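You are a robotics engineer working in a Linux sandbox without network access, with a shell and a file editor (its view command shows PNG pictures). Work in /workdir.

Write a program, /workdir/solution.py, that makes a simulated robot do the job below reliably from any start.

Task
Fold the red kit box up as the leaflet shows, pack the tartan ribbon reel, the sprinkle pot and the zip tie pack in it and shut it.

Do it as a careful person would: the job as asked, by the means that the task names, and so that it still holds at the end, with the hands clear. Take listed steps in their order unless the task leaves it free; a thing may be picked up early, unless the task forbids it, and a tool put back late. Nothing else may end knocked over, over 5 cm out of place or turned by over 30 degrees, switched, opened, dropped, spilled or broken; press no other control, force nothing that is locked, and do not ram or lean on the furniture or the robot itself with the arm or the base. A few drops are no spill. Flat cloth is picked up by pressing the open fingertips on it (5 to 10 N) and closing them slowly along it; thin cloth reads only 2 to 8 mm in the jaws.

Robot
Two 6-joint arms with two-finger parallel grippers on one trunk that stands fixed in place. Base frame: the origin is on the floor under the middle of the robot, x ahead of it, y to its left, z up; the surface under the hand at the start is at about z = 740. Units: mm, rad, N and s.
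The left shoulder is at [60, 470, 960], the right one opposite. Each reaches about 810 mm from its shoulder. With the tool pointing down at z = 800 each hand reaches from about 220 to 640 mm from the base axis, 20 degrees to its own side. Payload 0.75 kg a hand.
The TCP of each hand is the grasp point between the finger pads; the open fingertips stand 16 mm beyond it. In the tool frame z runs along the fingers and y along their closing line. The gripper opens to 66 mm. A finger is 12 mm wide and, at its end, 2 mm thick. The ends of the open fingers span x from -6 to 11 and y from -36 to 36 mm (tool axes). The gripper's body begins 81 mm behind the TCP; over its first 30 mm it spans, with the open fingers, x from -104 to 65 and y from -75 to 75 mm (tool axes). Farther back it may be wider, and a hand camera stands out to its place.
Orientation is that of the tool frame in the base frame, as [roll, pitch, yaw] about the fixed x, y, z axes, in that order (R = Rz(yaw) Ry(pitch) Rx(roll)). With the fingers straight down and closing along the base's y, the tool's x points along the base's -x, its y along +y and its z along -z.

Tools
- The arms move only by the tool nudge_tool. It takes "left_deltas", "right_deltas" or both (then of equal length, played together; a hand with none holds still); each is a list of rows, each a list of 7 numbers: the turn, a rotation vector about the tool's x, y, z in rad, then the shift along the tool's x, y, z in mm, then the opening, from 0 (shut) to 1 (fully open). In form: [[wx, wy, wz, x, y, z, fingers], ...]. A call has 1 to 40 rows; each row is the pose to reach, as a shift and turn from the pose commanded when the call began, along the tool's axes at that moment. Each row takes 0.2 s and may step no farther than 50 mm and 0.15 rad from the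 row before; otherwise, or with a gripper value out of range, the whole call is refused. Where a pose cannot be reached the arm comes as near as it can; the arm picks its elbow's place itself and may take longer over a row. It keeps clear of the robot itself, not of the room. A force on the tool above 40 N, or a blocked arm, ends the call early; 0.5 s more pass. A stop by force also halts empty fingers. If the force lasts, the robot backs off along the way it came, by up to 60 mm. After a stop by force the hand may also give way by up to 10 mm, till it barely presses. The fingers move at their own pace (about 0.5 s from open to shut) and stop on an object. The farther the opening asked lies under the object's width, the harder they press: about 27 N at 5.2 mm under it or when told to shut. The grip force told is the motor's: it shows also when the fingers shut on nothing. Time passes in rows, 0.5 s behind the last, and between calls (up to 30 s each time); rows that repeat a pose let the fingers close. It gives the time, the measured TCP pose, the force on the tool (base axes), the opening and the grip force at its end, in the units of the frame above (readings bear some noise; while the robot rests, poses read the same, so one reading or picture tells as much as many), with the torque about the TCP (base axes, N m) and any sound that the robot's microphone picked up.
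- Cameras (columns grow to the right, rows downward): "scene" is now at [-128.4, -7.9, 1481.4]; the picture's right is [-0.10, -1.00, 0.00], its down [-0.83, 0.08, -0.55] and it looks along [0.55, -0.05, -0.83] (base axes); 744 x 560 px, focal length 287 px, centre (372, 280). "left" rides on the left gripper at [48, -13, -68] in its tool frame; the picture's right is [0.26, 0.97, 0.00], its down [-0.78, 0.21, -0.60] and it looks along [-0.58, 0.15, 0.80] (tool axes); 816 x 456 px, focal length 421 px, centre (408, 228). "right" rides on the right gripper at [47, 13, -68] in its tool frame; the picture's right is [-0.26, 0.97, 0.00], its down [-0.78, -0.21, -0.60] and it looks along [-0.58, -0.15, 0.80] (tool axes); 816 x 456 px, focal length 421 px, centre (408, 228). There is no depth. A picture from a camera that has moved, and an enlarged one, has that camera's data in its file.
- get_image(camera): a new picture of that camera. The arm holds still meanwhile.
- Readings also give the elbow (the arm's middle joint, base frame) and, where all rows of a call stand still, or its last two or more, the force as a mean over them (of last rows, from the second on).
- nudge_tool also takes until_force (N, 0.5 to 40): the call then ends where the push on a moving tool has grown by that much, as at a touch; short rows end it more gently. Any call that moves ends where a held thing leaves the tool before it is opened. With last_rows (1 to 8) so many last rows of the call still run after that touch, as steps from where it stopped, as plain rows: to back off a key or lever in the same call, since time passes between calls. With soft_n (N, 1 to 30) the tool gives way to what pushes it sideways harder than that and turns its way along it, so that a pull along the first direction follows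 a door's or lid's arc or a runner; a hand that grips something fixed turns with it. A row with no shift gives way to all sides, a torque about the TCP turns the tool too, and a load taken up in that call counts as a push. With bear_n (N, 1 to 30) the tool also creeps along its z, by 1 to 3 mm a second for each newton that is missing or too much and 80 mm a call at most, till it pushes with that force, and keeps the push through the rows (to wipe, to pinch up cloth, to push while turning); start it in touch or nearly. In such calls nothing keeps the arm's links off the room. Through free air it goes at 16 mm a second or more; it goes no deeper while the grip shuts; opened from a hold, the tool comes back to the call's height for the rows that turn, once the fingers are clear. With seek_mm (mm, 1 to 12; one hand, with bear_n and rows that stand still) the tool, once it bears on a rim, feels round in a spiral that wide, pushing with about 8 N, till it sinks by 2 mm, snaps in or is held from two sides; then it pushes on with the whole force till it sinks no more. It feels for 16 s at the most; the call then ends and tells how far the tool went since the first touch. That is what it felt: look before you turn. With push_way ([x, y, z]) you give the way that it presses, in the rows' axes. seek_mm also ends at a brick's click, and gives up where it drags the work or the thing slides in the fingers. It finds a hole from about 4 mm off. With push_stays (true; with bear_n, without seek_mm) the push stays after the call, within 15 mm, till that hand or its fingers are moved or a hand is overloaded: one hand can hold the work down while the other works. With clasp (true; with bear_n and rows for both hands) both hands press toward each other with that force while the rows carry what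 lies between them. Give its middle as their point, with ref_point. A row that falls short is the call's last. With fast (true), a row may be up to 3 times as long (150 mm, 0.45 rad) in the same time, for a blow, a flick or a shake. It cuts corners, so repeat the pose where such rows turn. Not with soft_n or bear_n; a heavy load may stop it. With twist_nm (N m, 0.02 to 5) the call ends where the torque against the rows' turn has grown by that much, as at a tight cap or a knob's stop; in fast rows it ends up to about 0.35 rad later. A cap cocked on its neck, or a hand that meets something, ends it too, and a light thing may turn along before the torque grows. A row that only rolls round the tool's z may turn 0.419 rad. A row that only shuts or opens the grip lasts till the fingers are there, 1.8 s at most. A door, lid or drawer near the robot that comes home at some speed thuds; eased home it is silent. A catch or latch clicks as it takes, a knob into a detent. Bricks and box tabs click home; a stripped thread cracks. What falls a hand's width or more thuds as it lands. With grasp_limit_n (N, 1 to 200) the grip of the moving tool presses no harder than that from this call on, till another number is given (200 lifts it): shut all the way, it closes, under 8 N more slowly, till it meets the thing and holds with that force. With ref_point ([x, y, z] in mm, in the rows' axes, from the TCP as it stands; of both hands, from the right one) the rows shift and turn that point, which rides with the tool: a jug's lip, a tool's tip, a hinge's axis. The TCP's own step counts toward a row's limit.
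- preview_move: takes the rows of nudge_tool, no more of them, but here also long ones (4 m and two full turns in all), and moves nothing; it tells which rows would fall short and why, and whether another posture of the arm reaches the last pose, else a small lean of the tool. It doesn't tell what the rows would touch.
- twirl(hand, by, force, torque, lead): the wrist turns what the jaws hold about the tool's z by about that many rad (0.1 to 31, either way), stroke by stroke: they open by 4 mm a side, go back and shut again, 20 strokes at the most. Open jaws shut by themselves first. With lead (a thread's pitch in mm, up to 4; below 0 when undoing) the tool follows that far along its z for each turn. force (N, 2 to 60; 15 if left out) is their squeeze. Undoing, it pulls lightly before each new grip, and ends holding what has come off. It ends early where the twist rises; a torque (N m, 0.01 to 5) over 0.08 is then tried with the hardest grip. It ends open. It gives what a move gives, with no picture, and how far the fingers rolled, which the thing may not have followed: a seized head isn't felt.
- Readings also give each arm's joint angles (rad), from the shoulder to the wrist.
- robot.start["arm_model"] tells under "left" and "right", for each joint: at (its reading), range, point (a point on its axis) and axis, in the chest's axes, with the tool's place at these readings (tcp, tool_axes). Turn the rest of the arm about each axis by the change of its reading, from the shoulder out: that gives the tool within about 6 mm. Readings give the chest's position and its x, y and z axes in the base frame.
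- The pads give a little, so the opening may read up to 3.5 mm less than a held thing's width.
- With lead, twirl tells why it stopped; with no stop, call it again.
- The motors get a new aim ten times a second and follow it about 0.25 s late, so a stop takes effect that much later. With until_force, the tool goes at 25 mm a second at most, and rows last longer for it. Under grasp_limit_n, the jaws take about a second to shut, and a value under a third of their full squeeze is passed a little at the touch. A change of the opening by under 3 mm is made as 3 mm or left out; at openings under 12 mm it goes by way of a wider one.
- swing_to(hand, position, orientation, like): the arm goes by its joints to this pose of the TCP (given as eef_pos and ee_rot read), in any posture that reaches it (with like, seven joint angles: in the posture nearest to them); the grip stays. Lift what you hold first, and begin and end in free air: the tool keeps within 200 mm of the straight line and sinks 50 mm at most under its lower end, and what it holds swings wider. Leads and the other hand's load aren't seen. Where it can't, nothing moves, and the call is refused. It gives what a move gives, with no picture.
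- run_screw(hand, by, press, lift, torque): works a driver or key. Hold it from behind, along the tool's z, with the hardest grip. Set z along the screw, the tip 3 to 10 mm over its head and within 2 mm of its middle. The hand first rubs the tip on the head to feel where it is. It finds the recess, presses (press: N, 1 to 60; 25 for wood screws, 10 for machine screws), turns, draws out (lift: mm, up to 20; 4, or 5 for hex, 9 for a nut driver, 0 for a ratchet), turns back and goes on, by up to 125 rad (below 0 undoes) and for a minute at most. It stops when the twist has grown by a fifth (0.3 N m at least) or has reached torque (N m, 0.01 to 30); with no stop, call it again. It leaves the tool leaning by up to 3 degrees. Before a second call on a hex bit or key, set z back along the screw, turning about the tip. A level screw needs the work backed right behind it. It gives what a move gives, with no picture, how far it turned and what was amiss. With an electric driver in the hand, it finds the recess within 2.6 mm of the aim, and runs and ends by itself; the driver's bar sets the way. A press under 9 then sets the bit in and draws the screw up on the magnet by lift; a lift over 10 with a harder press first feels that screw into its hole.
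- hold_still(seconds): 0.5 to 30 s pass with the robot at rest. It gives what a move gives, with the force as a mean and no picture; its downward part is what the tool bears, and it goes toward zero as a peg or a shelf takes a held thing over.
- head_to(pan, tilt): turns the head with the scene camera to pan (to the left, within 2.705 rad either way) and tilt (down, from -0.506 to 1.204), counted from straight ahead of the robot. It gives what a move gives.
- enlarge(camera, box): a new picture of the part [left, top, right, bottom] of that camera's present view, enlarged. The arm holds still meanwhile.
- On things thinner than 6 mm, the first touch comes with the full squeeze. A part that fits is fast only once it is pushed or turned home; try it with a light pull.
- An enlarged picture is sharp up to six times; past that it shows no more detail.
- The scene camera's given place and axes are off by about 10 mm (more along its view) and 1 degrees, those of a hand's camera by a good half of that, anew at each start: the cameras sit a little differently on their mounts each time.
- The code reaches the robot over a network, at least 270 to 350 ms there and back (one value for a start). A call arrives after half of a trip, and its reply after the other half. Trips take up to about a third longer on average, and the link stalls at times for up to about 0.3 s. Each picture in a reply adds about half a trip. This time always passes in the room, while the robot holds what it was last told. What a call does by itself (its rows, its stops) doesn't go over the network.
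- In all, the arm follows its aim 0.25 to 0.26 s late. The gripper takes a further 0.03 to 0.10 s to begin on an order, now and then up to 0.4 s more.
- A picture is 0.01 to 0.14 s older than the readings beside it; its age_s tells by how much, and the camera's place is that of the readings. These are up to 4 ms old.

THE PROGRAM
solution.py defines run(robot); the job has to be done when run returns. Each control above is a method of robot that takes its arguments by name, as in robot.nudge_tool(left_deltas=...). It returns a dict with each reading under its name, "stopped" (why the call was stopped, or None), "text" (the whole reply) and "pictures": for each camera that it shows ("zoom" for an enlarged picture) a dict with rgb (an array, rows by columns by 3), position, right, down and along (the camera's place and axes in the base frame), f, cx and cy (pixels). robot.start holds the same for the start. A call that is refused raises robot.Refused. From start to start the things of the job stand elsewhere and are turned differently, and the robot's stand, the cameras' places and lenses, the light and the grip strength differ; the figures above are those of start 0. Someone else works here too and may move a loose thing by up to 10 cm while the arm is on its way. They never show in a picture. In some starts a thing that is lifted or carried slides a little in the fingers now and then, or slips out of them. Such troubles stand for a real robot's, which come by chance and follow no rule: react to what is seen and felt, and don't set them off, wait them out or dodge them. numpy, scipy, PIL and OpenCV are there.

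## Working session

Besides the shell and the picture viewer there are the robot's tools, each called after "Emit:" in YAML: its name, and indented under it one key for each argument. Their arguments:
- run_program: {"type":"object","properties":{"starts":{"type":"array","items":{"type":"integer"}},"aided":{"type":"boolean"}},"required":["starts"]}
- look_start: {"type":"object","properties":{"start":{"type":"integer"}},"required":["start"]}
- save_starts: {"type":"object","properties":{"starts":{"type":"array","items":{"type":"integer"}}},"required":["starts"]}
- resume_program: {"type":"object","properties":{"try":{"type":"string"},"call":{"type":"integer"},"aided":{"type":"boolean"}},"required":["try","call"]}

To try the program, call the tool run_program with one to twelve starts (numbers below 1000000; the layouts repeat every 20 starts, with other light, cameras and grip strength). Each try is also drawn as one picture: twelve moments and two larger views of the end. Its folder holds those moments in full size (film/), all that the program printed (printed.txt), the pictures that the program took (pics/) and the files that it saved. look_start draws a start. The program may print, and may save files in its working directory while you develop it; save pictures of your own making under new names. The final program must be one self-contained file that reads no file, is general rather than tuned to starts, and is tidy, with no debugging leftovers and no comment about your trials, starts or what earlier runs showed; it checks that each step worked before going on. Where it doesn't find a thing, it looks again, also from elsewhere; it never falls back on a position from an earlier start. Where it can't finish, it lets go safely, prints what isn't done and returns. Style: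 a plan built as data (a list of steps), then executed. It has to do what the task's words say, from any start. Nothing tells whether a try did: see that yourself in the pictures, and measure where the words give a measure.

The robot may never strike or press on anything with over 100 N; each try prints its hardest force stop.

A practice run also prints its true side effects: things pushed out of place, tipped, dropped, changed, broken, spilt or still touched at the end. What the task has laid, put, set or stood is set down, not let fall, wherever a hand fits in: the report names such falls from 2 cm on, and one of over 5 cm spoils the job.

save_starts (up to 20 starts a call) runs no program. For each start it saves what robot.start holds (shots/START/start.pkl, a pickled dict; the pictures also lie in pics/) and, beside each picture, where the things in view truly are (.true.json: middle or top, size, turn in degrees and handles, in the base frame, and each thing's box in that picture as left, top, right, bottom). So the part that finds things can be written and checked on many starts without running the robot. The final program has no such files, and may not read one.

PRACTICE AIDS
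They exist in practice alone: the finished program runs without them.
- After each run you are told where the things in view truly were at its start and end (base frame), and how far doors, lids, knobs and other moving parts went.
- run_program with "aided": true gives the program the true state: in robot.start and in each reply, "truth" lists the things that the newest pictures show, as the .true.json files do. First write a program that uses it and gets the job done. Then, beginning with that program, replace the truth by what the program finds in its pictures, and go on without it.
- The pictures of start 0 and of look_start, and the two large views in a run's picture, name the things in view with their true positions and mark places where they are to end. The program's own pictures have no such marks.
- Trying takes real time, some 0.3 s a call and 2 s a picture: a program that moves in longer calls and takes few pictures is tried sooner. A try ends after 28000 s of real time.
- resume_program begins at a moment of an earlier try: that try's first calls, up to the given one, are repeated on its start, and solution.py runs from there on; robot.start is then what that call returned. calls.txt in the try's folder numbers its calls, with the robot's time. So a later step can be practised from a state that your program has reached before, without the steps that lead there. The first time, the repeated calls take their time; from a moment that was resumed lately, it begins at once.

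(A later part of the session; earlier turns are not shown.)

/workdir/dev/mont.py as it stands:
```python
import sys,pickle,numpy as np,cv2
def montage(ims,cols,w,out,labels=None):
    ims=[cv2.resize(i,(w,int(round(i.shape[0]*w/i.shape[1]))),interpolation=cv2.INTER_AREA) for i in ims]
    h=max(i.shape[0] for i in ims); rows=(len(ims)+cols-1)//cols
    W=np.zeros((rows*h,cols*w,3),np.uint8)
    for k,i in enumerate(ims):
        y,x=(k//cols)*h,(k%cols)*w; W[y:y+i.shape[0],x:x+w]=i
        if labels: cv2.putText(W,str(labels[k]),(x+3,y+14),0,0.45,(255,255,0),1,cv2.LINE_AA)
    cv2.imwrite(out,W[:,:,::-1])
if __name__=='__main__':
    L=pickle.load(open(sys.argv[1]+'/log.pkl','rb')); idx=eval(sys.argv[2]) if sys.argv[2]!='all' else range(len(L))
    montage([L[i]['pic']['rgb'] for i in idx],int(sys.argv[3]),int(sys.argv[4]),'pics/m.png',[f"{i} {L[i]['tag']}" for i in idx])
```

```bash
cd /workdir && cat src/g_plan.py src/z_run.py
```

```text
# ---------------------------------------------------------------------------- planning and moving
# A stroke is a list of keys in the box frame: a tool pose, the opening, the force to push
# with, the mm to go in a row and the rows to rest. A choice is one way to make a stroke.

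Key = namedtuple('Key', 'T gap push step rest', defaults=(NOTHING, 6, 0))
Choice = namedtuple('Choice', 'cost hand keys tag spheres', defaults=(None,))
ASIDE = {'left': pose(DOWN, (340, 260, 960)), 'right': pose(DOWN, (340, -380, 960))}
PARKED = {'left': pose(DOWN, (330, 480, 1000)), 'right': pose(DOWN, (330, -560, 1000))}


def key(R, point, touch, *rest, **named):
    """The key that has the tool's point touch at a point of the box frame."""
    return Key(pose(R, np.asarray(point, float) - R @ touch), *rest, **named)


def lifted(k, height, step=12):
    return k._replace(T=shifted(k.T, height * UP), push=NOTHING, step=step, rest=0)


def drawn_back(k, length, step=12):
    return k._replace(T=shifted(k.T, -length * k.T[:3, 2]), push=NOTHING, step=step, rest=0)


def low_corner(R):
    """The x of the fingertip's edge that is lowest at this orientation."""
    return TIP_X[0] if R[2, 0] > 0.02 else TIP_X[1] if R[2, 0] < -0.02 else tip()[0]


def leaning(lean, toward, flip):
    """The tool leaning back toward a bearing, with the jaws across the lean."""
    way = np.array([cos(toward), sin(toward), 0])
    return frame(-way * tan(lean) - UP, flip * cross(UP, way))


def bearing(B, hand, spot):
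    """The direction of the hand's shoulder from a spot, in the box frame."""
    d = apply(inv(B), SHOULDER[hand])[:2] - spot
    return np.degrees(np.arctan2(d[1], d[0]))


def strain(q):
    """How awkward a posture is; infinite where it is of no use."""
    if margin(q) < 0.1 or q[2] < 0.35 or q[4] < 0.25:
        return np.inf
    excess = ((1.2 - q[2]) / 0.35, (0.62 - q[2]) / 0.1, (0.55 - q[4]) / 0.2,
              (0.35 - margin(q)) / 0.2, (abs(q[3]) - 0.8) / 0.6)
    return sum(max(0, e) ** 2 for e in excess)


class Room:
    """What the hands keep clear of when the box stands at B, but for the things to touch."""

    def __init__(self, job, B, touch=(), least=4):
        self.B, self.least = B, least
        blocks = [b for name, b in {**job.things, **job.items}.items() if name not in touch]
        self.things = len(blocks)
        blocks += [block._replace(pose=B @ block.pose) for block in job.packed.values()]
        for name, F in zip(NAMES, places(job.angles)):
            corners = CORNERS[name]
            if name not in touch and apply(F, corners)[:, 2].max() > 6:
                blocks.append(Block(B @ F, corners.min(0), corners.max(0) + CARD * UP))
        self.poses, self.low, self.high = (np.array(column) for column in zip(*blocks))

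    def distances(self, points):
        local = (points - self.poses[:, None, :3, 3]) @ self.poses[:, :3, :3]
        return block_distance(local, self.low[:, None], self.high[:, None]).min(1)

    def box_gap(self, angles):
        return self.distances(box_points(self.B, angles))[:self.things].min()

    def hand_gap(self, hand, T, gap):
        points = apply(T, hand_points(hand, gap))
        return min(self.distances(points).min(), points[24:, 2].min() - TABLE)

    def rate(self, choice):
        """The choice with the cost of its postures added, or None if it cannot be made."""
        postures, cost, gap = [], 0, np.inf
        for k in choice.keys:
            q = ik(choice.hand, self.B @ k.T)
            cost = max(cost, strain(q))
            if cost == np.inf or postures and np.abs(q - postures[-1]).max() > 1.5:
                return None
            postures.append(q)
        some = [*zip(postures, choice.keys)][::-max(1, len(postures) // 8)]
        for k in choice.keys[:2] + [k for _, k in some]:
            gap = min(gap, self.hand_gap(choice.hand, self.B @ k.T, k.gap))
            if gap < self.least:
                return None
        return choice._replace(cost=choice.cost + cost + (max(0, 16 - gap) / 6) ** 2,
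                               spheres=[(q, k.gap) for q, k in some])

    def rank(self, choices, count=60):
        best = sorted(filter(None, map(self.rate, choices)), key=lambda c: c.cost)[:count]
        return [c._replace(spheres=np.concatenate([arm_spheres(c.hand, *s) for s in c.spheres]))
                for c in best]


def best_pair(first, second, mismatch=lambda a, b: 0):
    """The cheapest two choices that the two hands can make together: cost and the two."""
    best = (np.inf, None, None)
    for a, b in product(first, second):
        cost = a.cost + b.cost + mismatch(a.tag, b.tag)
        if a.hand != b.hand and cost < best[0]:
            gap = sphere_gap(a.spheres, b.spheres)
            cost += np.inf if gap < 6 else (max(0, 35 - gap) / 12) ** 2
            best = min(best, (cost, a, b), key=lambda option: option[0])
    return best


def route(job, hand, T, gap):
    """A free way to T, as the poses up and across, and those down."""
    room, other, start = Room(job, job.box), job.arms[OTHER[hand]].spheres(), job.arms[hand].goal()
    random = np.random.default_rng(job.attempt)
    detours = [[], [ASIDE[hand]], [PARKED[hand]]] + [
        [shifted(between(start, T, random.uniform()), random.uniform((-120, -150, 0), (60, 150, 160)))]
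        for _ in range(40)]

    def free(poses, least):
        return all(room.hand_gap(hand, P, gap) > least for P in poses)

    for clear, vias, height in product((14 if job.calibrated else 30, 5), detours,
                                       (810, 840, 870, 910, 960, 1020, 1080)):
        ends = [shifted(E, max(0, height - E[2, 3]) * UP) for E in (start, *vias, T)]
        postures = [ik(hand, E) for E in ends]
        if any(margin(q) < 0.06 or q[2] < 0.3 for q in postures):
            continue
        across = []
        for a, b in zip(postures, postures[1:]):
            n = max(np.abs(b - a).max() / 0.11, count_steps(fk(hand, a), fk(hand, b), 38, 0.125))
            across += list(np.linspace(a, b, int(n) + 2)[1:])
        up, down = line(start, ends[0], 25, 0.1), line(ends[-1], T, 22, 0.1)
        if (free((fk(hand, q) for q in across[:-1]), clear)
                and all(sphere_gap(arm_spheres(hand, q, gap), other) > 8 for q in across[:-1])
                and all(free(leg, min(clear, room.hand_gap(hand, E, gap)) - 5)
                        for leg, E in ((up, start), (down, T)))):
            return up + [fk(hand, q) for q in across], down
    raise Stuck(f'there is no free way for the {hand} hand')


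def go(job, hand, T, gap, check=None):
    """Takes a hand through free air to T; check is called before it comes down."""
    arm = job.arms[hand]
    if np.abs(arm.solve(T) - arm.q).max() < 0.06:
        return stroke(job, hand, [Key(inv(job.box) @ T, gap, step=8)])
    across, down = route(job, hand, T, max(gap, arm.gap))
    path = [(P, arm.gap if k < 2 else gap, NOTHING) for k, P in enumerate(across + down)]
    arm.trim = np.zeros(6)
    if check:
        job.play({hand: path[:len(across)]})
        check()
        path = path[len(across):]
    job.play({hand: path})


def reach(job, hand, keys, check=None):
    go(job, hand, job.box @ keys[0].T, keys[0].gap, check)


def strokes(job, keys, braced=False, **options):
    """Takes each hand through its keys, all in the same time.

    In a braced stroke of one hand, the other, which holds the box down, pushes against it.
    """
    paths = {}
    for hand in keys:
        arm = job.arms[hand]
        arm.trim, path = np.zeros(6), [(arm.goal(), arm.gap, arm.push)]
        for k in keys[hand]:
            (A, gap, push), T, force = path[-1], job.box @ k.T, job.box[:3, :3] @ k.push
            n = max(count_steps(A, T, k.step, k.step / 90), int(norm(force - push) / 6 + .99))
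            path += [(between(A, T, t), gap + (k.gap - gap) * t, push + (force - push) * t)
                     for t in np.minimum(np.arange(1, n + 1 + k.rest) / n, 1)]
        paths[hand] = path[1:]
        if braced:
            holder = job.arms[OTHER[hand]]
            paths[holder.hand] = [
                (holder.goal(), holder.gap, holder.push * UP - 0.6 * push * (X + Y))
                for *_, push in path[1:]]
    n = max(map(len, paths.values()))
    job.play({hand: [path[int(np.ceil((k + 1) * len(path) / n)) - 1] for k in range(n)]
              for hand, path in paths.items()}, **options)


def stroke(job, hand, keys, **options):
    strokes(job, {hand: keys}, **options)


def present(job, hand):
    """The key that a hand is at."""
    arm = job.arms[hand]
    return Key(inv(job.box) @ arm.goal(), arm.gap, job.box[:3, :3].T @ arm.push)


def shortfall(job, hand):
    """By how much the fingertips have fallen short of their goal, in the box frame."""
    goal, there = apply(job.arms[hand].goal(), tip()), apply(job.where(hand), tip())
    return job.box[:3, :3].T @ (goal - there)


def settle(job, hand, tolerance=2, tries=2):
    """Leans on the joints until the hand is where it is meant to be."""
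    arm = job.arms[hand]
    for _ in range(tries):
        if norm(shortfall(job, hand)) < tolerance:
            break
        arm.trim = np.clip(arm.trim + arm.q - job.joints(hand), -.05, .05)
        job.play({hand: [(arm.goal(), arm.gap, arm.push)] * 2})


def let_go(job, *hands):
    """Eases off whichever of the hands is pressing, and lifts it."""
    for hand in hands:
        if norm(job.arms[hand].push) > 0:
            k = present(job, hand)
            stroke(job, hand, [lifted(k, 0), lifted(k, 25)])


def park(job, *hands):
    let_go(job, *hands)
    for hand in sorted(hands, key=lambda h: -job.arms[h].goal()[2, 3]):
        if count_steps(job.arms[hand].goal(), PARKED[hand], 20, 0.2) > 1:
            go(job, hand, PARKED[hand], job.arms[hand].gap)


def back_off(job):
    """Frees both hands after a mishap and brings them to their parking places."""
    for hand, arm in job.arms.items():
        k = Key(inv(job.box) @ job.where(hand), FULL_GAP, rest=3)
        if job.where(hand)[2, 3] < 980:
            for keys in ([k, drawn_back(k, 45, 9)], [k, lifted(k, 45)], [k]):
                try:
                    stroke(job, hand, keys, grasp_limit_n=200)
                    break
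                except Stuck:
                    arm.q = job.joints(hand)
    for hand in SIGN:
        try:
            park(job, hand)
        except Stuck:
            job.arms[hand].q = job.joints(hand)
        job.swing(hand, PARKED[hand])


def measure(job, guesses):
    """Looks at creases, and takes the hands out of the view until the first can be seen."""
    idle = [hand for hand in SIGN if not job.arms[hand].push.any()]
    for hands in ((), idle[:1], idle, SIGN):
        park(job, *hands)
        try:
            if shows(job.look(guesses), guesses):
                return
        except Stuck:
            pass
    raise Stuck('the box cannot be made out')


# ---------------------------------------------------------------------------- holding and sliding

def press_keys(R, spot, gap, force, level=CARD):
    touch = (low_corner(R), 0, TIP_Z)
    return [key(R, (*spot, level + 19), touch, gap), key(R, (*spot, level + 1), touch, gap),
            key(R, (*spot, level), touch, gap, -force * UP)]


def holds(job, B, hands, spots):
    """The ways to hold the box down with open fingertips at one of the spots (x, y, force)."""
    room, found, lightest = Room(job, B), [], min(spot[2] for spot in spots)
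    for hand, (*spot, force) in product(hands, spots):
        found += room.rank([
            Choice((lean / 45) ** 2 + (force - lightest) / 3, hand,
                   press_keys(leaning(lean, bearing(B, hand, spot) + swing, flip), spot, 60, force),
                   spot)
            for lean, swing, flip in product((12, 24, 34, 44), (-45, -20, 0, 25), (1, -1))], 14)
    return sorted(found, key=lambda choice: choice.cost)


def make_way(job, choice):
    """Takes the other hand off if it stands where this choice needs room."""
    other = OTHER[choice.hand]
    let_go(job, *SIGN)
    if sphere_gap(job.arms[other].spheres(), choice.spheres) < 30:
        go(job, other, ASIDE[other], job.arms[other].gap)


def hold_down(job, hold):
    make_way(job, hold)
    reach(job, hold.hand, hold.keys, job.check_box)
    stroke(job, hold.hand, hold.keys[1:3])
    job.check_box()


def sliders(job, goal):
    """Where to press to slide the box: with one hand if it needn't turn, or else with both."""
    room, arrived, ranked = Room(job, job.box), Room(job, goal), []
    reaches = {'left': (-30, -65) + (-130, -180) * int(job.angles['front wall'] < 5),
               'right': (30, 65) + (130, 230) * int(job.angles['back wall'] < 5)}
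    turning = abs(heading(inv(job.box) @ goal)) > 0.1
    for hand, ys in reaches.items():
        choices = []
        for spot, lean, swing, flip in product(product((-55, 0, 55), ys), (8, 20, 28, 36, 44),
                                               (-45, -20, 0, 30), (1, -1)):
            R = leaning(lean, bearing(job.box, hand, spot) + swing, flip)
            cost = (lean / 30) ** 2 + (-abs(spot[1]) if turning else np.hypot(*spot)) / 150
            choices.append(Choice(cost, hand, press_keys(R, spot, 0, 11), spot))
        ranked.append(room.rank(filter(None, map(arrived.rate, choices)), 40))
    if turning:
        return list(filter(None, best_pair(*ranked)[1:]))
    return sorted(ranked[0] + ranked[1], key=lambda choice: choice.cost)[:1]


def slide(job, goal, choices):
    """Slides the box over the table under the fingertips."""
    hands, start = [choice.hand for choice in choices], job.box
    make_way(job, choices[0])
    park(job, *(hand for hand in SIGN if hand not in hands))
    for choice in choices:
        reach(job, choice.hand, choice.keys, job.check_box if choice is choices[-1] else None)
    strokes(job, {choice.hand: choice.keys[1:] for choice in choices})
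    for _ in range(3):
        if len(hands) == 1:
            goal = pose(job.box[:3, :3], goal[:3, 3])
        way = line(np.eye(4), inv(job.box) @ goal, 25, 0.1)
        grips = {hand: present(job, hand) for hand in hands}
        if not all(Room(job, goal, NAMES, 0).rate(Choice(0, hand, [k], None))
                   for hand, k in grips.items()):
            break
        strokes(job, {hand: [k._replace(T=M @ k.T, step=12) for M in way]
                      for hand, k in grips.items()})
        job.box = goal
        job.look()
        if count_steps(job.box, goal, 4, 0.02) == 1 or count_steps(job.box, start, 4, 0.02) == 1:
            break
    eased = {hand: k._replace(T=shifted(k.T, -shortfall(job, hand) * (1, 1, 0)))
             for hand in hands for k in [present(job, hand)]}
    strokes(job, {hand: [k._replace(push=k.push / 2), lifted(k, 0), lifted(k, 25)]
                  for hand, k in eased.items()})


def arrange(job, home, planner, later={}, ease=1.5, enough=9):
    """Gives the planner's choices, after sliding the box near home if that serves them.

    later holds crease angles that also need room; ease is what it is worth not to slide.
    With each try the box may come closer to the things around it.
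    """
    def remoteness(B):
        turned = heading(B) % 360 - 180
        return (((B[0, 3] - home[0]) / 28) ** 2 + ((B[1, 3] - home[1]) / 70) ** 2
                + (turned / 7) ** 2)

    def clearance(B):
        room = Room(job, B)
        return min(room.box_gap(job.angles), room.box_gap({**job.angles, **later}))

    def better_place(yaws):
        best, effort, goal, tried = plan[0] + remoteness(job.box) - ease, plan[0], None, 0
        grid = product(home[0] + np.arange(-90, 31, 15), home[1] + np.arange(-180, 31, 12), yaws)
        for B in sorted((on_table(*spot) for spot in grid), key=remoteness):
            if effort < enough and remoteness(B) + effort > best or tried > 24 and best < np.inf:
                break
            if remoteness(B) < best and clearance(B) > least + 4:
                there, tried = planner(B)[0], tried + 1
                cost = there + remoteness(B) + max(0, 14 - clearance(B)) / 3
                if cost < best:
                    best, effort, goal = cost, there, B
        return goal

    least = max(1 - 4 * job.attempt, -10)
    for _ in range(2):
        plan = planner(job.box) if clearance(job.box) > least else (np.inf,)
        now = heading(job.box) % 360
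        for yaws in ([now if abs(now - yaw) < 2 else yaw for yaw in range(150, 201, 10)], [now]):
            goal = better_place(yaws)
            choices = goal is not None and sliders(job, goal)
            if choices:
                slide(job, goal, choices)
                plan = planner(job.box)
            if choices or goal is None:
                break
        if plan[0] < np.inf:
            return plan[1:]
    raise Stuck('the hands find no postures for it')


def askew(offset):
    """The cost of pushing along a line that misses the holding hand by this much."""
    return (offset / 20) ** 2 if abs(offset) < 45 else np.inf


def with_holder(job, work, touch, hands, spots, mismatch=lambda a, b: 0, least=4):
    """A planner for a stroke of one hand while the other holds the box down."""
    def planner(B):
        ranked = Room(job, B, touch, least).rank(work(B) if callable(work) else work)
        helpers = [hand for hand in hands if any(choice.hand != hand for choice in ranked)]
        return best_pair(ranked, holds(job, B, helpers, spots), mismatch)
    return planner


# ---------------------------------------------------------------------------- the plan
# A step says what it is to do, how, how to look at what came of it, when it is done, and
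# which earlier steps a failed try may undo.

Step = namedtuple('Step', 'text act look done undoes', defaults=((),))
TRIES = 5


def creases(guesses):
    return partial(measure, guesses=guesses)


def folding(name, act, low, high, least, others={}):
    """A crease is done at its least angle, or a degree under that for each try made."""
    return Step(f'fold the {name}', act, creases({name: (low, high), **others}),
                lambda job: job.angles[name] >= least - job.attempt)


def packing(name):
    return Step(f'pack the {name}', partial(pack, name=name), partial(find_item, name=name),
                lambda job: name in job.packed)


def make_plan(job):
    """The steps in the leaflet's order; first comes the side for which the blank lies better."""
    sides = ('right', 'left') if job.box[0, 3] > 385 else ('left', 'right')
    standing = {'lid': (-15, 50), 'back wall': (10, 55)}
    lid_folds = [*(folding(f'{side} wing', partial(fold_wing, side=side), 0, 110, 92,
                           {**standing, 'flap': (-40, 60)}) for side in ('right', 'left')),
                 folding('flap', fold_flap, -40, 85, 35, standing)]
    return [
        *(folding(f'{side} side', partial(fold_side, side=side), 0, 112, 92,
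                  dict.fromkeys(family(f'{side} side')[1:], (-70, 10))) for side in sides),
        *(folding(f'{side} {end} ear', partial(fold_ear, side=side, end=end), -60, 110, 79,
                  {f'{side} side': (70, 104)}) for side in sides[::-1] for end in ('back', 'front')),
        Step('raise the front wall', raise_front,
             creases({'front wall': (0, 45), 'wall top': (0, 24)}), front_is_up),
        Step('tuck the inner wall in', tuck_front,
             creases({'front wall': (0, 96), 'wall top': (0, 96), 'inner wall': (0, 112)}),
             roll_is_down),
        Step('lift the lid off the table', lift_lid, creases({'lid': (0, 12), 'back wall': (0, 12)}),
             lambda job: flap_edge(job)[2] > 8),
        Step('raise the back wall', raise_back, creases({'back wall': (0, 50), 'lid': (0, 40)}),
             lambda job: job.angles['back wall'] + job.angles['lid'] > 35),
        *lid_folds,
        *map(packing, ITEMS),
        Step('shut the lid', shut_lid, look_at_lid, lid_is_shut, lid_folds)]


PREPARATION = [Step('find the blank', calibrate, lambda job: None, lambda job: job.calibrated)]


def attempt(job, step):
    """Makes one try at a step and looks at what came of it; says whether that could be seen."""
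    try:
        try:
            step.act(job)
        except Moved:
            let_go(job, *SIGN)
        except Stuck as trouble:
            print(f'Trying to {step.text}: {trouble}.')
            back_off(job)
        step.look(job)
        return True
    except Stuck as trouble:
        print(f'After trying to {step.text}: {trouble}.')
        return False


def execute(job, steps):
    """Carries the steps out in their order; gives those that are left undone."""
    for k, step in enumerate(steps):
        seen, tries, job.attempt = True, 0, 0
        while not (seen and step.done(job)):
            if tries == TRIES:
                return steps[k:]
            if tries:
                execute(job, step.undoes)
            job.attempt = tries
            seen = attempt(job, step)
            job.attempt = tries = tries + 1
    return []


def run(robot):
    job = Job(robot)
    undone = execute(job, PREPARATION) or execute(job, make_plan(job))
    if undone:
        try:
            back_off(job)
        except Stuck as trouble:
            print(f'Parking the hands: {trouble}.')
        print('Not done: ' + '; '.join(step.text for step in undone)
              + ('.' if job.calibrated else '; and so all of the job.'))
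```

```bash
cd /workdir && cat dev/harness.py && cat dev/ld.py dev/st.py dev/sub.py && ls runs/089_start119 | head -50
```

```text
# ---- dev harness
import pickle as _pk, base64 as _b64, time as _time, traceback as _tb
np.set_printoptions(suppress=True,linewidth=200,precision=1)
_L=open('log.txt','w'); _D=open('detail.txt','w'); _SH=[]; _N=[0]; _TR={'A':dict(FLAT),'B':None,'raw':None}
def LOG(*a): print(*a,file=_L,flush=True); print(*a,file=_D,flush=True)
def _tname(n): return n[12:].replace('lid flap','flap').replace('lid wing','wing')
def _ab(n): return ''.join(w[0] for w in n.split())
def _short(t): return '(%.0f,%.0f)'%tuple(t[:2,3]) if isinstance(t,np.ndarray) and t.ndim==2 else '('+','.join(_short(v) for v in t)+')' if isinstance(t,(tuple,list,np.ndarray)) else str(t) if isinstance(t,str) or t is None else '%g'%round(float(t),1)
def _xyh(B): return '%.0f %.0f %.1f'%(B[0,3],B[1,3],heading(B)%360)
def _truth(truth,B):
    A=_TR['A']; T={_tname(t['name']):t for t in truth if t['name'].startswith('red kit box')}
    for n,t in T.items():
        if 'now' in t: A[n]=t['now']
    ns=[n for n in T if n in FLAT and 'wing' not in n and 'ear' not in n]
    P=np.array([apply(place(n,A),PANELS[n].hinge) for n in ns]+[[0,0,1.5]]*('' in T)); Q=np.array([T[n]['pivot'] for n in ns]+([T['']['centre']] if '' in T else []))
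    if len(P)>1 and B is not None: _TR['B']=on_table(*least_squares(lambda x:(apply(on_table(*x),P)-Q)[:,:2].ravel(),[*B[:2,3],heading(B)]).x)
    _TR['raw']=truth
_call=Job.call
def _c(self,name,**kw):
    try: r=_call(self,name,**kw)
    except Stuck as e: _N[0]+=1; LOG('   #',_N[0],e,self.reply.get('stopped') or '',[(h[0],apply(inv(self.box)@self.where(h),tip()).round().tolist()) for h in self.arms if self.box is not None]); raise
    _N[0]+=1
    if r.get('truth'): _truth(r['truth'],self.box)
    if 'pictures' in r and r['pictures']:
        p=list(r['pictures'].values())[0]
        _SH.append(dict(n=_N[0],cam=kw.get('camera'),zoom=name=='enlarge',png=cv2.imencode('.png',p['rgb'])[1].tobytes(),pic={k:v for k,v in p.items() if k!='rgb'},truth=r.get('truth'),box=self.box,angles=dict(self.angles),mount=self.scene_mount,
            reply={k:v for k,v in self.reply.items() if k not in('pictures','text','truth')},arms={h:dict(a.__dict__) for h,a in self.arms.items()}))
    elif 't' in r:
        extra=[l for l in r['text'].split('\n') if not l.startswith(('t:','left_','right_','chest','head','stops so')) and 'joints allow' not in l]
        if extra: LOG('   #',_N[0],extra)
        if self.box is not None:
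            Bi=inv(self.box); I=lambda v:' '.join('%.0f'%x for x in v); o='%d %s t%.0f'%(_N[0],name[:4],r['t'])
            for h,a in self.arms.items():
                if h+'_deltas' in kw or a.push.any() or kw.get('hand')==h:
                    o+=' | %s%s at %s short %s push %s F %s gap %.0f grip %.1f'%(h[0],len(kw.get(h+'_deltas',[])),I(apply(Bi@self.where(h),tip())),I(shortfall(self,h)),I(Bi[:3,:3]@a.push),I(Bi[:3,:3]@r[h+'_wrist_force']),r[h+'_opening'],r[h+'_grasp_force'])
            _print(o,file=_D,flush=True)
    return r
Job.call=_c
_look=Job.look
def _lk(self,guesses={},*a,**k):
    t=_time.process_time()
    try: seen=_look(self,guesses,*a,**k)
    except Stuck as e: LOG('  look',_N[0],'FAILED',e); _SH[-1]['guesses']=guesses; raise
    _SH[-1]['guesses']=guesses; B=_TR['B']; A=_TR['A']
    s=' '.join('%s%s%.0f'%(_ab(n),'=' if n in seen else '?',self.angles[n])+('/%.0f'%A[n] if B is not None else '') for n in HINGES if n in guesses or B is not None and abs(A[n]-self.angles[n])>5)
    LOG('  look',_N[0],_xyh(self.box),'' if B is None else 'err %.1f %.1f %.1f'%(*(self.box-B)[:2,3],(heading(self.box)-heading(B)+180)%360-180),s)
    return seen
Job.look=_lk
_arr=arrange
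def arrange(job,*a,**k):
    t=_time.process_time(); r=_arr(job,*a,**k)
    LOG('  plan',_N[0],*['%s %.1f %s'%(c.hand[0],c.cost,_short(c.tag)) for c in r],'cpu %.1f'%(_time.process_time()-t)); return r
_slide=slide
def slide(job,goal,ch): LOG('  slide',_N[0],_xyh(job.box),'->',_xyh(goal),[c.hand[0]+_short(c.tag) for c in ch]); return _slide(job,goal,ch)
def _plain(v):
    if isinstance(v,Block): return ('Block',*v)
    if isinstance(v,dict): return {k:_plain(x) for k,x in v.items()}
    return v
def _fancy(v):
    if isinstance(v,tuple) and len(v)==4 and isinstance(v[0],str): return Block(*v[1:])
    if isinstance(v,dict): return {k:_fancy(x) for k,x in v.items()}
    return v
def _mark(job,text):
    st={k:_plain(v) for k,v in job.__dict__.items() if k not in('robot','reply','scene','arms')}
    st.update(arms={h:dict(a.__dict__) for h,a in job.arms.items()},scene={k:v for k,v in job.scene.__dict__.items() if k in('f','centre','camera','size')},N=_N[0],text=text,TA=dict(_TR['A']),order=_ORDER[0],reply={k:v for k,v in job.reply.items() if k not in('pictures','truth')})
    _pk.dump(st,open('state_%d.pkl'%_N[0],'wb'))
_ORDER=[None]
def _restore(robot):
    sts=[_pk.loads(_b64.b64decode(s)) for s in STATE]
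    r=robot.start if len(sts)==1 or 't' in robot.start else robot.hold_still(seconds=0.5)
    st=sts[0] if len(sts)==1 else min(sts,key=lambda s:abs(s['reply']['t']-r['t'])/10+norm(np.subtract(s['reply']['left_eef_pos'],r['left_eef_pos']))+norm(np.subtract(s['reply']['right_eef_pos'],r['right_eef_pos'])))
    st['N']+=r is not robot.start; job=Job.__new__(Job); _N[0]=st.pop('N'); text=st.pop('text'); _TR['A']=st.pop('TA'); _ORDER[0]=st.pop('order'); arms=st.pop('arms'); sc=st.pop('scene')
    job.__dict__.update({k:_fancy(v) for k,v in st.items()}); job.robot=robot; job.arms={}; m=re.search(r'stops so far: (\d+)',job.reply['text']+r['text']); job.stops=int(m[1]) if m else 0
    if 't' in robot.start: job.reply=robot.start
    for h,d in arms.items(): job.arms[h]=Arm.__new__(Arm); job.arms[h].__dict__.update(d)
    job.scene=View.__new__(View); job.scene.__dict__.update(sc); return job,text
_att=attempt
class _Enough(Exception): pass
def attempt(job,step):
    if STOP and STOP in step.text: _mark(job,step.text); LOG('STOP',_N[0]); raise _Enough()
    LOG(step.text.upper(),'try',job.attempt,'call',_N[0],'t %.0f'%job.reply['t']); _mark(job,step.text)
    return _att(job,step)
_print=print
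def print(*a,**k):
    if 'file' not in k: LOG('  !!',_N[0],*a)
    _print(*a,**k)
def run(robot):
    job=None
    try:
        if STATE: job,text=_restore(robot)
        else: job,text=Job(robot),None
        undone=execute(job,PREPARATION)
        if not undone:
            if _ORDER[0] is None: _ORDER[0]=job.box
            B,job.box=job.box,_ORDER[0]; steps=make_plan(job); job.box=B; names=[s.text for s in steps]
            if 'EXTRA' in globals(): EXTRA(job)
            text={'roll the inner wall down':'tuck the inner wall in','click the tabs home':'tuck the inner wall in'}.get(text,text)
            undone=execute(job,steps[names.index(text) if text in names else 0:])
        if undone: print('NOT DONE',undone[0].text); back_off(job)
    except _Enough: pass
    except Exception: print(_tb.format_exc()[-900:])
    finally:
        LOG('END',_N[0],'t %.0f cpu %.0f'%(job.reply['t'],_time.process_time())); _pk.dump(_SH,open('shots.pkl','wb'))
_spot=spot_shape
def spot_shape(view,shape,*a):
    b,m=_spot(view,shape,*a); n=[k for k,v in ITEMS.items() if v is shape]
    t=[t for t in _TR['raw'] or [] if n and t['name']==n[0]]
    LOG('  spot',_N[0],n[0][:6] if n else 'thing',_xyh(b.pose),'merit %.2f'%m,'err %.1f %.1f yaw %.0f tilt %s'%(*(b.pose[:2,3]-t[0]['centre'][:2]),(heading(b.pose)-t[0]['yaw']+90)%180-90 if not is_round(n[0]) else 0,t[0].get('tilt')) if t else '')
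    return b,m
_fa=fit_arms
_LASTFIT=[0]
def fit_arms(*a): _LASTFIT[0]=_fa(*a); return _LASTFIT[0]
_cal=calibrate
def _calib(job):
    _cal(job); LOG('  calib %.2f'%_LASTFIT[0],*[(h[0],np.degrees(a.offsets).round(1).tolist(),a.tool[:3,3].round(1).tolist()) for h,a in job.arms.items()],list(job.things))
PREPARATION[0]=PREPARATION[0]._replace(act=_calib)
import os,glob,pickle,time,sys,json
os.chdir('/workdir')
for _f in sorted(glob.glob('src/[a-y]_*.py')): exec(compile(open(_f).read(),_f,'exec'))
np.set_printoptions(suppress=True,linewidth=200,precision=2)
sys.path.insert(0,'dev')
from mont import montage
def tname(n): return n[12:].replace('lid flap','flap').replace('lid wing','wing')
def ab(n): return ''.join(w[0] for w in n.split())
def truth_state(truth,A,B):
    A=dict(A); T={tname(t['name']):t for t in truth if t['name'].startswith('red kit box')}
    for n,t in T.items():
        if 'now' in t: A[n]=t['now']
    ns=[n for n in T if n in FLAT and 'wing' not in n and 'ear' not in n]
    P=np.array([apply(place(n,A),PANELS[n].hinge) for n in ns]+[[0,0,1.5]]*('' in T)); Q=np.array([T[n]['pivot'] for n in ns]+([T['']['centre']] if '' in T else []))
    if len(P)>1: B=on_table(*least_squares(lambda x:(apply(on_table(*x),P)-Q)[:,:2].ravel(),[*B[:2,3],heading(B)]).x)
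    return A,B,[n for n in T if n in FLAT]
def draw(v,camera,A,reach=3):
    im=np.uint8(v.rgb).copy(); im[v.hidden>0,2]+=60; e=v.edges(camera,A); _,good,shown=v.profiles(e,reach)
    for p,g,s in zip(e.pixel,good.any(1),shown): cv2.circle(im,(int(p[0]),int(p[1])),1,(0,255,0) if g else (255,255,0) if s else (0,128,255),-1)
    return im
# exec this, then job=state('069_start19',59)
import sys; sys.argv=sys.argv[:1]
exec(open('/workdir/dev/dry2.py').read().split("def look(")[0])
def _fancy(v):
    if isinstance(v,tuple) and len(v)==4 and isinstance(v[0],str): return Block(*v[1:])
    if isinstance(v,dict): return {k:_fancy(x) for k,x in v.items()}
    return v
xyh=lambda B:'%.0f,%.0f,%.0f'%(B[0,3],B[1,3],heading(B)%360)
def state(run,n):
    st=pickle.load(open(f'/workdir/runs/{run}/state_{n}.pkl','rb')); job=Job.__new__(Job); arms=st.pop('arms'); sc=st.pop('scene')
    job.__dict__.update({k:_fancy(v) for k,v in st.items()}); job.arms={}
    for h,d in arms.items(): job.arms[h]=Arm.__new__(Arm); job.arms[h].__dict__.update(d)
    job.scene=View.__new__(View); job.scene.__dict__.update(sc); job.robot=Fake(job.reply); job.robot.cmd={h:a.command for h,a in job.arms.items()}
    job.look=lambda guesses={}:set(NAMES)
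    return job
def sub(f,a,b,n=1):
    f='/workdir/'+f; s=open(f).read(); assert a in s,(f,a); open(f,'w').write(s.replace(a,b) if n==0 else s.replace(a,b,n))
def cut(f,a,b,new):
    f='/workdir/'+f; s=open(f).read(); i=s.index(a); j=s.index(b,i) if b else len(s); open(f,'w').write(s[:i]+new+s[j:])
calls.txt
detail.txt
film
film.png
log.txt
pics
printed.txt
shots.pkl
solution.py
state_0.pkl
state_113.pkl
state_134.pkl
state_159.pkl
state_183.pkl
state_204.pkl
state_227.pkl
state_261.pkl
state_268.pkl
state_298.pkl
state_317.pkl
state_326.pkl
state_336.pkl
state_346.pkl
state_354.pkl
state_380.pkl
state_392.pkl
state_404.pkl
state_430.pkl
state_465.pkl
state_479.pkl
state_497.pkl
state_59.pkl
state_88.pkl
```

```bash
cd /workdir && cat src/k_items.py
```

```text
# ---------------------------------------------------------------------------- packing
# job.items has the loose items in the base frame, job.packed those in the box in its frame.

SLOTS = {'tartan ribbon reel': (-32, 42), 'sprinkle pot': (-36, -31), 'zip tie pack': (41, 8)}
INSIDE = Block(np.eye(4), (-86, -64, -20), (86, 97, 50))
SQUEEZE, CARRY_HEIGHT = 9, 72


def is_round(name):
    return ITEMS[name].block.high[0] == ITEMS[name].block.high[1]


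def footprint(name, T):
    return apply(T, circle(ITEMS[name].block.high[0], 0)[0] if is_round(name)
                 else ITEMS[name].marks[0].rim)


def overhang(name, T):
    """How far an item at T in the box frame stands out of the room that the closing lid leaves."""
    return block_distance(footprint(name, T), INSIDE.low, INSIDE.high).max()


def note_item(job, name, block):
    job.items.pop(name, None)
    job.packed.pop(name, None)
    within = block._replace(pose=inv(job.box) @ block.pose)
    if roll_is_down(job) and overhang(name, within.pose) < 2:
        job.packed[name] = within
    else:
        job.items[name] = block


def spot_items(job, names, near, view=None, span=150):
    """Looks for items around a place, by default with the scene camera; gives those found."""
    corners = np.array(list(product(*np.add.outer(near, (-span, span)), [TABLE])))
    view, found = view or job.zoom(corners, 8), []
    for name in names:
        spans = [*np.add.outer(near, np.arange(-span, span, 3.5)),
                 [0] if is_round(name) else np.arange(0, 180, 8)]
        block, merit = spot_shape(view, ITEMS[name], spans, (3, 2, 1.5))
        if merit > 0.8:
            note_item(job, name, block)
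            found.append(name)
    return found


def find_item(job, name):
    """Finds an item where it last was, or else anywhere on the table, also from a hand."""
    park(job, *SIGN)
    measure(job, {})
    places = [job.items[name].pose[:2, 3]] if name in job.items else []
    places += [job.box[:2, 3], *product((330, 580), (330, 80, -170, -420))]
    if any(spot_items(job, [name], near) for near in places):
        return
    for x, y in places:
        hand = 'left' if y > -100 else 'right'
        R = leaning(25, bearing(np.eye(4), hand, (x, y)), 1)
        try:
            go(job, hand, pose(R, (x, y, TABLE) - 170 * R[:, 2]), FULL_GAP)
        except Stuck:
            continue
        found = spot_items(job, [name], (x, y), job.hand_view(hand))
        park(job, hand)
        if found:
            return
    raise Stuck(f'the {name} is not to be seen')


def grasp_key(name, T, lean, flip, play):
    """The open hand around an item at T, leaning back along the item's x."""
    _, half, height = ITEMS[name].block.high
    k = key(leaning(lean, 0, flip), (height / 2 + 4) * UP, tip() - 9 * UP,
            min(2 * half + play, FULL_GAP), step=5)
    return k._replace(T=T @ k.T)


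def viewing(k):
    """The key from which the hand's camera sees the item of a grasp key from the side."""
    return Key(shifted(k.T, k.T[:3, :3] @ (25, 0, -65)), FULL_GAP)


def detour(name, slot):
    return norm(slot[:2, 3] - SLOTS[name]) / 12 + abs(heading(slot) + 90) / 20


def free_slots(job, name):
    """Places in the box where the item has room, the ones nearest its own slot first."""
    slots = [pose(turn(UP, yaw), (*np.add(SLOTS[name], shift), CARD))
             for shift in product(range(-96, 97, 8), repeat=2)
             for yaw in ([-90] if is_round(name) else [-90, -70, -45, 0, -135])]
    return sorted((T for T in slots if overhang(name, T) < -7 and all(
        block_distance(apply(inv(block.pose), footprint(name, T)), block.low, block.high).min() > 5
        for block in job.packed.values())), key=partial(detour, name))


def pack_planner(job, name):
    """A planner for picking an item up and setting it down in the box, level all the way."""
    slots, near = free_slots(job, name), 5 if len(job.packed) < len(ITEMS) - 1 else 24
    slots = slots[:near] + slots[near + job.attempt::len(slots) // 20 + 1] * int(job.attempt > 1)

    def turned(B, T, swings):
        if not is_round(name):
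            return [T, T @ pose(turn(UP, 180), NOTHING)]
        return [pose(turn(UP, bearing(B, 'left', T[:2, 3]) + s), T[:3, 3]) for s in swings]

    def planner(B):
        room, best = Room(job, B, (name, 'tray'), 3), (np.inf, None, None)
        for lean, flip in ((0, 1), (0, -1), (14, -1), (26, -1), (36, -1)):
            picks = room.rank([
                Choice((lean / 25) ** 2, 'left', [viewing(k), k], None)
                for T in turned(B, inv(B) @ job.items[name].pose, (0, -30, 30, -60, 60))
                for k in [grasp_key(name, T, lean, flip, 22)]], 3)
            drops = room.rank([
                Choice(detour(name, slot), 'left', [lifted(k, CARRY_HEIGHT), k], slot)
                for slot in slots * bool(picks) for T in turned(B, slot, (0, -25, 25))
                for k in [grasp_key(name, T, lean, flip, 10)]], 3)
            for pick, drop in product(picks, drops):
                way = line(lifted(pick.keys[1], CARRY_HEIGHT).T, drop.keys[0].T, 30, 0.2)
                keys = [pick.keys[1]._replace(T=T) for T in way]
                carry = room.rate(Choice(pick.cost + drop.cost, 'left', keys, None))
                if carry and carry.cost < best[0]:
                    best = (carry.cost, pick, drop)
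        return best
    return planner


def aim_at_item(job, name, k):
    """Corrects a grasp key by what the hand's camera sees from above the item."""
    job.wait(0.6)
    old = job.items[name].pose
    spans = [*np.add.outer(old[:2, 3], np.arange(-18, 19, 2.0)),
             heading(old) + (np.zeros(1) if is_round(name) else np.arange(-12, 13, 3.0))]
    block, merit = spot_shape(job.hand_view('left'), ITEMS[name], spans, (2.5, 1.5, 1))
    if merit < 0.55 or norm(block.pose[:2, 3] - old[:2, 3]) > 15:
        raise Moved(f'the {name} has moved')
    job.items[name] = block
    return k._replace(T=inv(job.box) @ block.pose @ inv(old) @ job.box @ k.T)


def in_hand(job, name):
    return abs(job.reading('left', 'opening') + 2 - 2 * ITEMS[name].block.high[1]) < 6


def set_down(job, k):
    """Carries the held item over to where the key has it, sets it down and lets go."""
    closed, here = k._replace(gap=0), present(job, 'left')
    over = [lifted(c, k.T[2, 3] + CARRY_HEIGHT - c.T[2, 3], step)
            for c, step in ((here, 8), (closed, 12))]
    stroke(job, 'left', over, carrying=True)
    job.check_box()
    stroke(job, 'left', [lifted(closed, 10, 8), closed._replace(push=-3 * UP, step=3, rest=2)],
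           carrying=True)
    stroke(job, 'left', [k._replace(rest=3), lifted(k, CARRY_HEIGHT)], grasp_limit_n=200)


def pack(job, name):
    if name not in job.items:
        return
    pick, drop = arrange(job, (335, -70), pack_planner(job, name), ease=8 if job.packed else 1.5)
    park(job, 'right')
    reach(job, 'left', pick.keys)
    grasp = aim_at_item(job, name, pick.keys[1])
    stroke(job, 'left', [drawn_back(grasp, 50, 8), drawn_back(grasp, 30, 8), grasp])
    if shortfall(job, 'left')[2] < -7:
        raise Stuck('a finger has come down on it')
    settle(job, 'left')
    stroke(job, 'left', [grasp._replace(gap=0, rest=8)], grasp_limit_n=SQUEEZE)
    if not in_hand(job, name):
        raise Stuck('it is not in the fingers')
    origin = job.box @ grasp.T
    try:
        set_down(job, drop.keys[1])
    except Stuck:
        if in_hand(job, name) and job.arms['left'].gap == 0:
            set_down(job, grasp._replace(T=inv(job.box) @ origin))
        raise
    job.items[name] = job.items[name]._replace(pose=job.box @ drop.tag)
```

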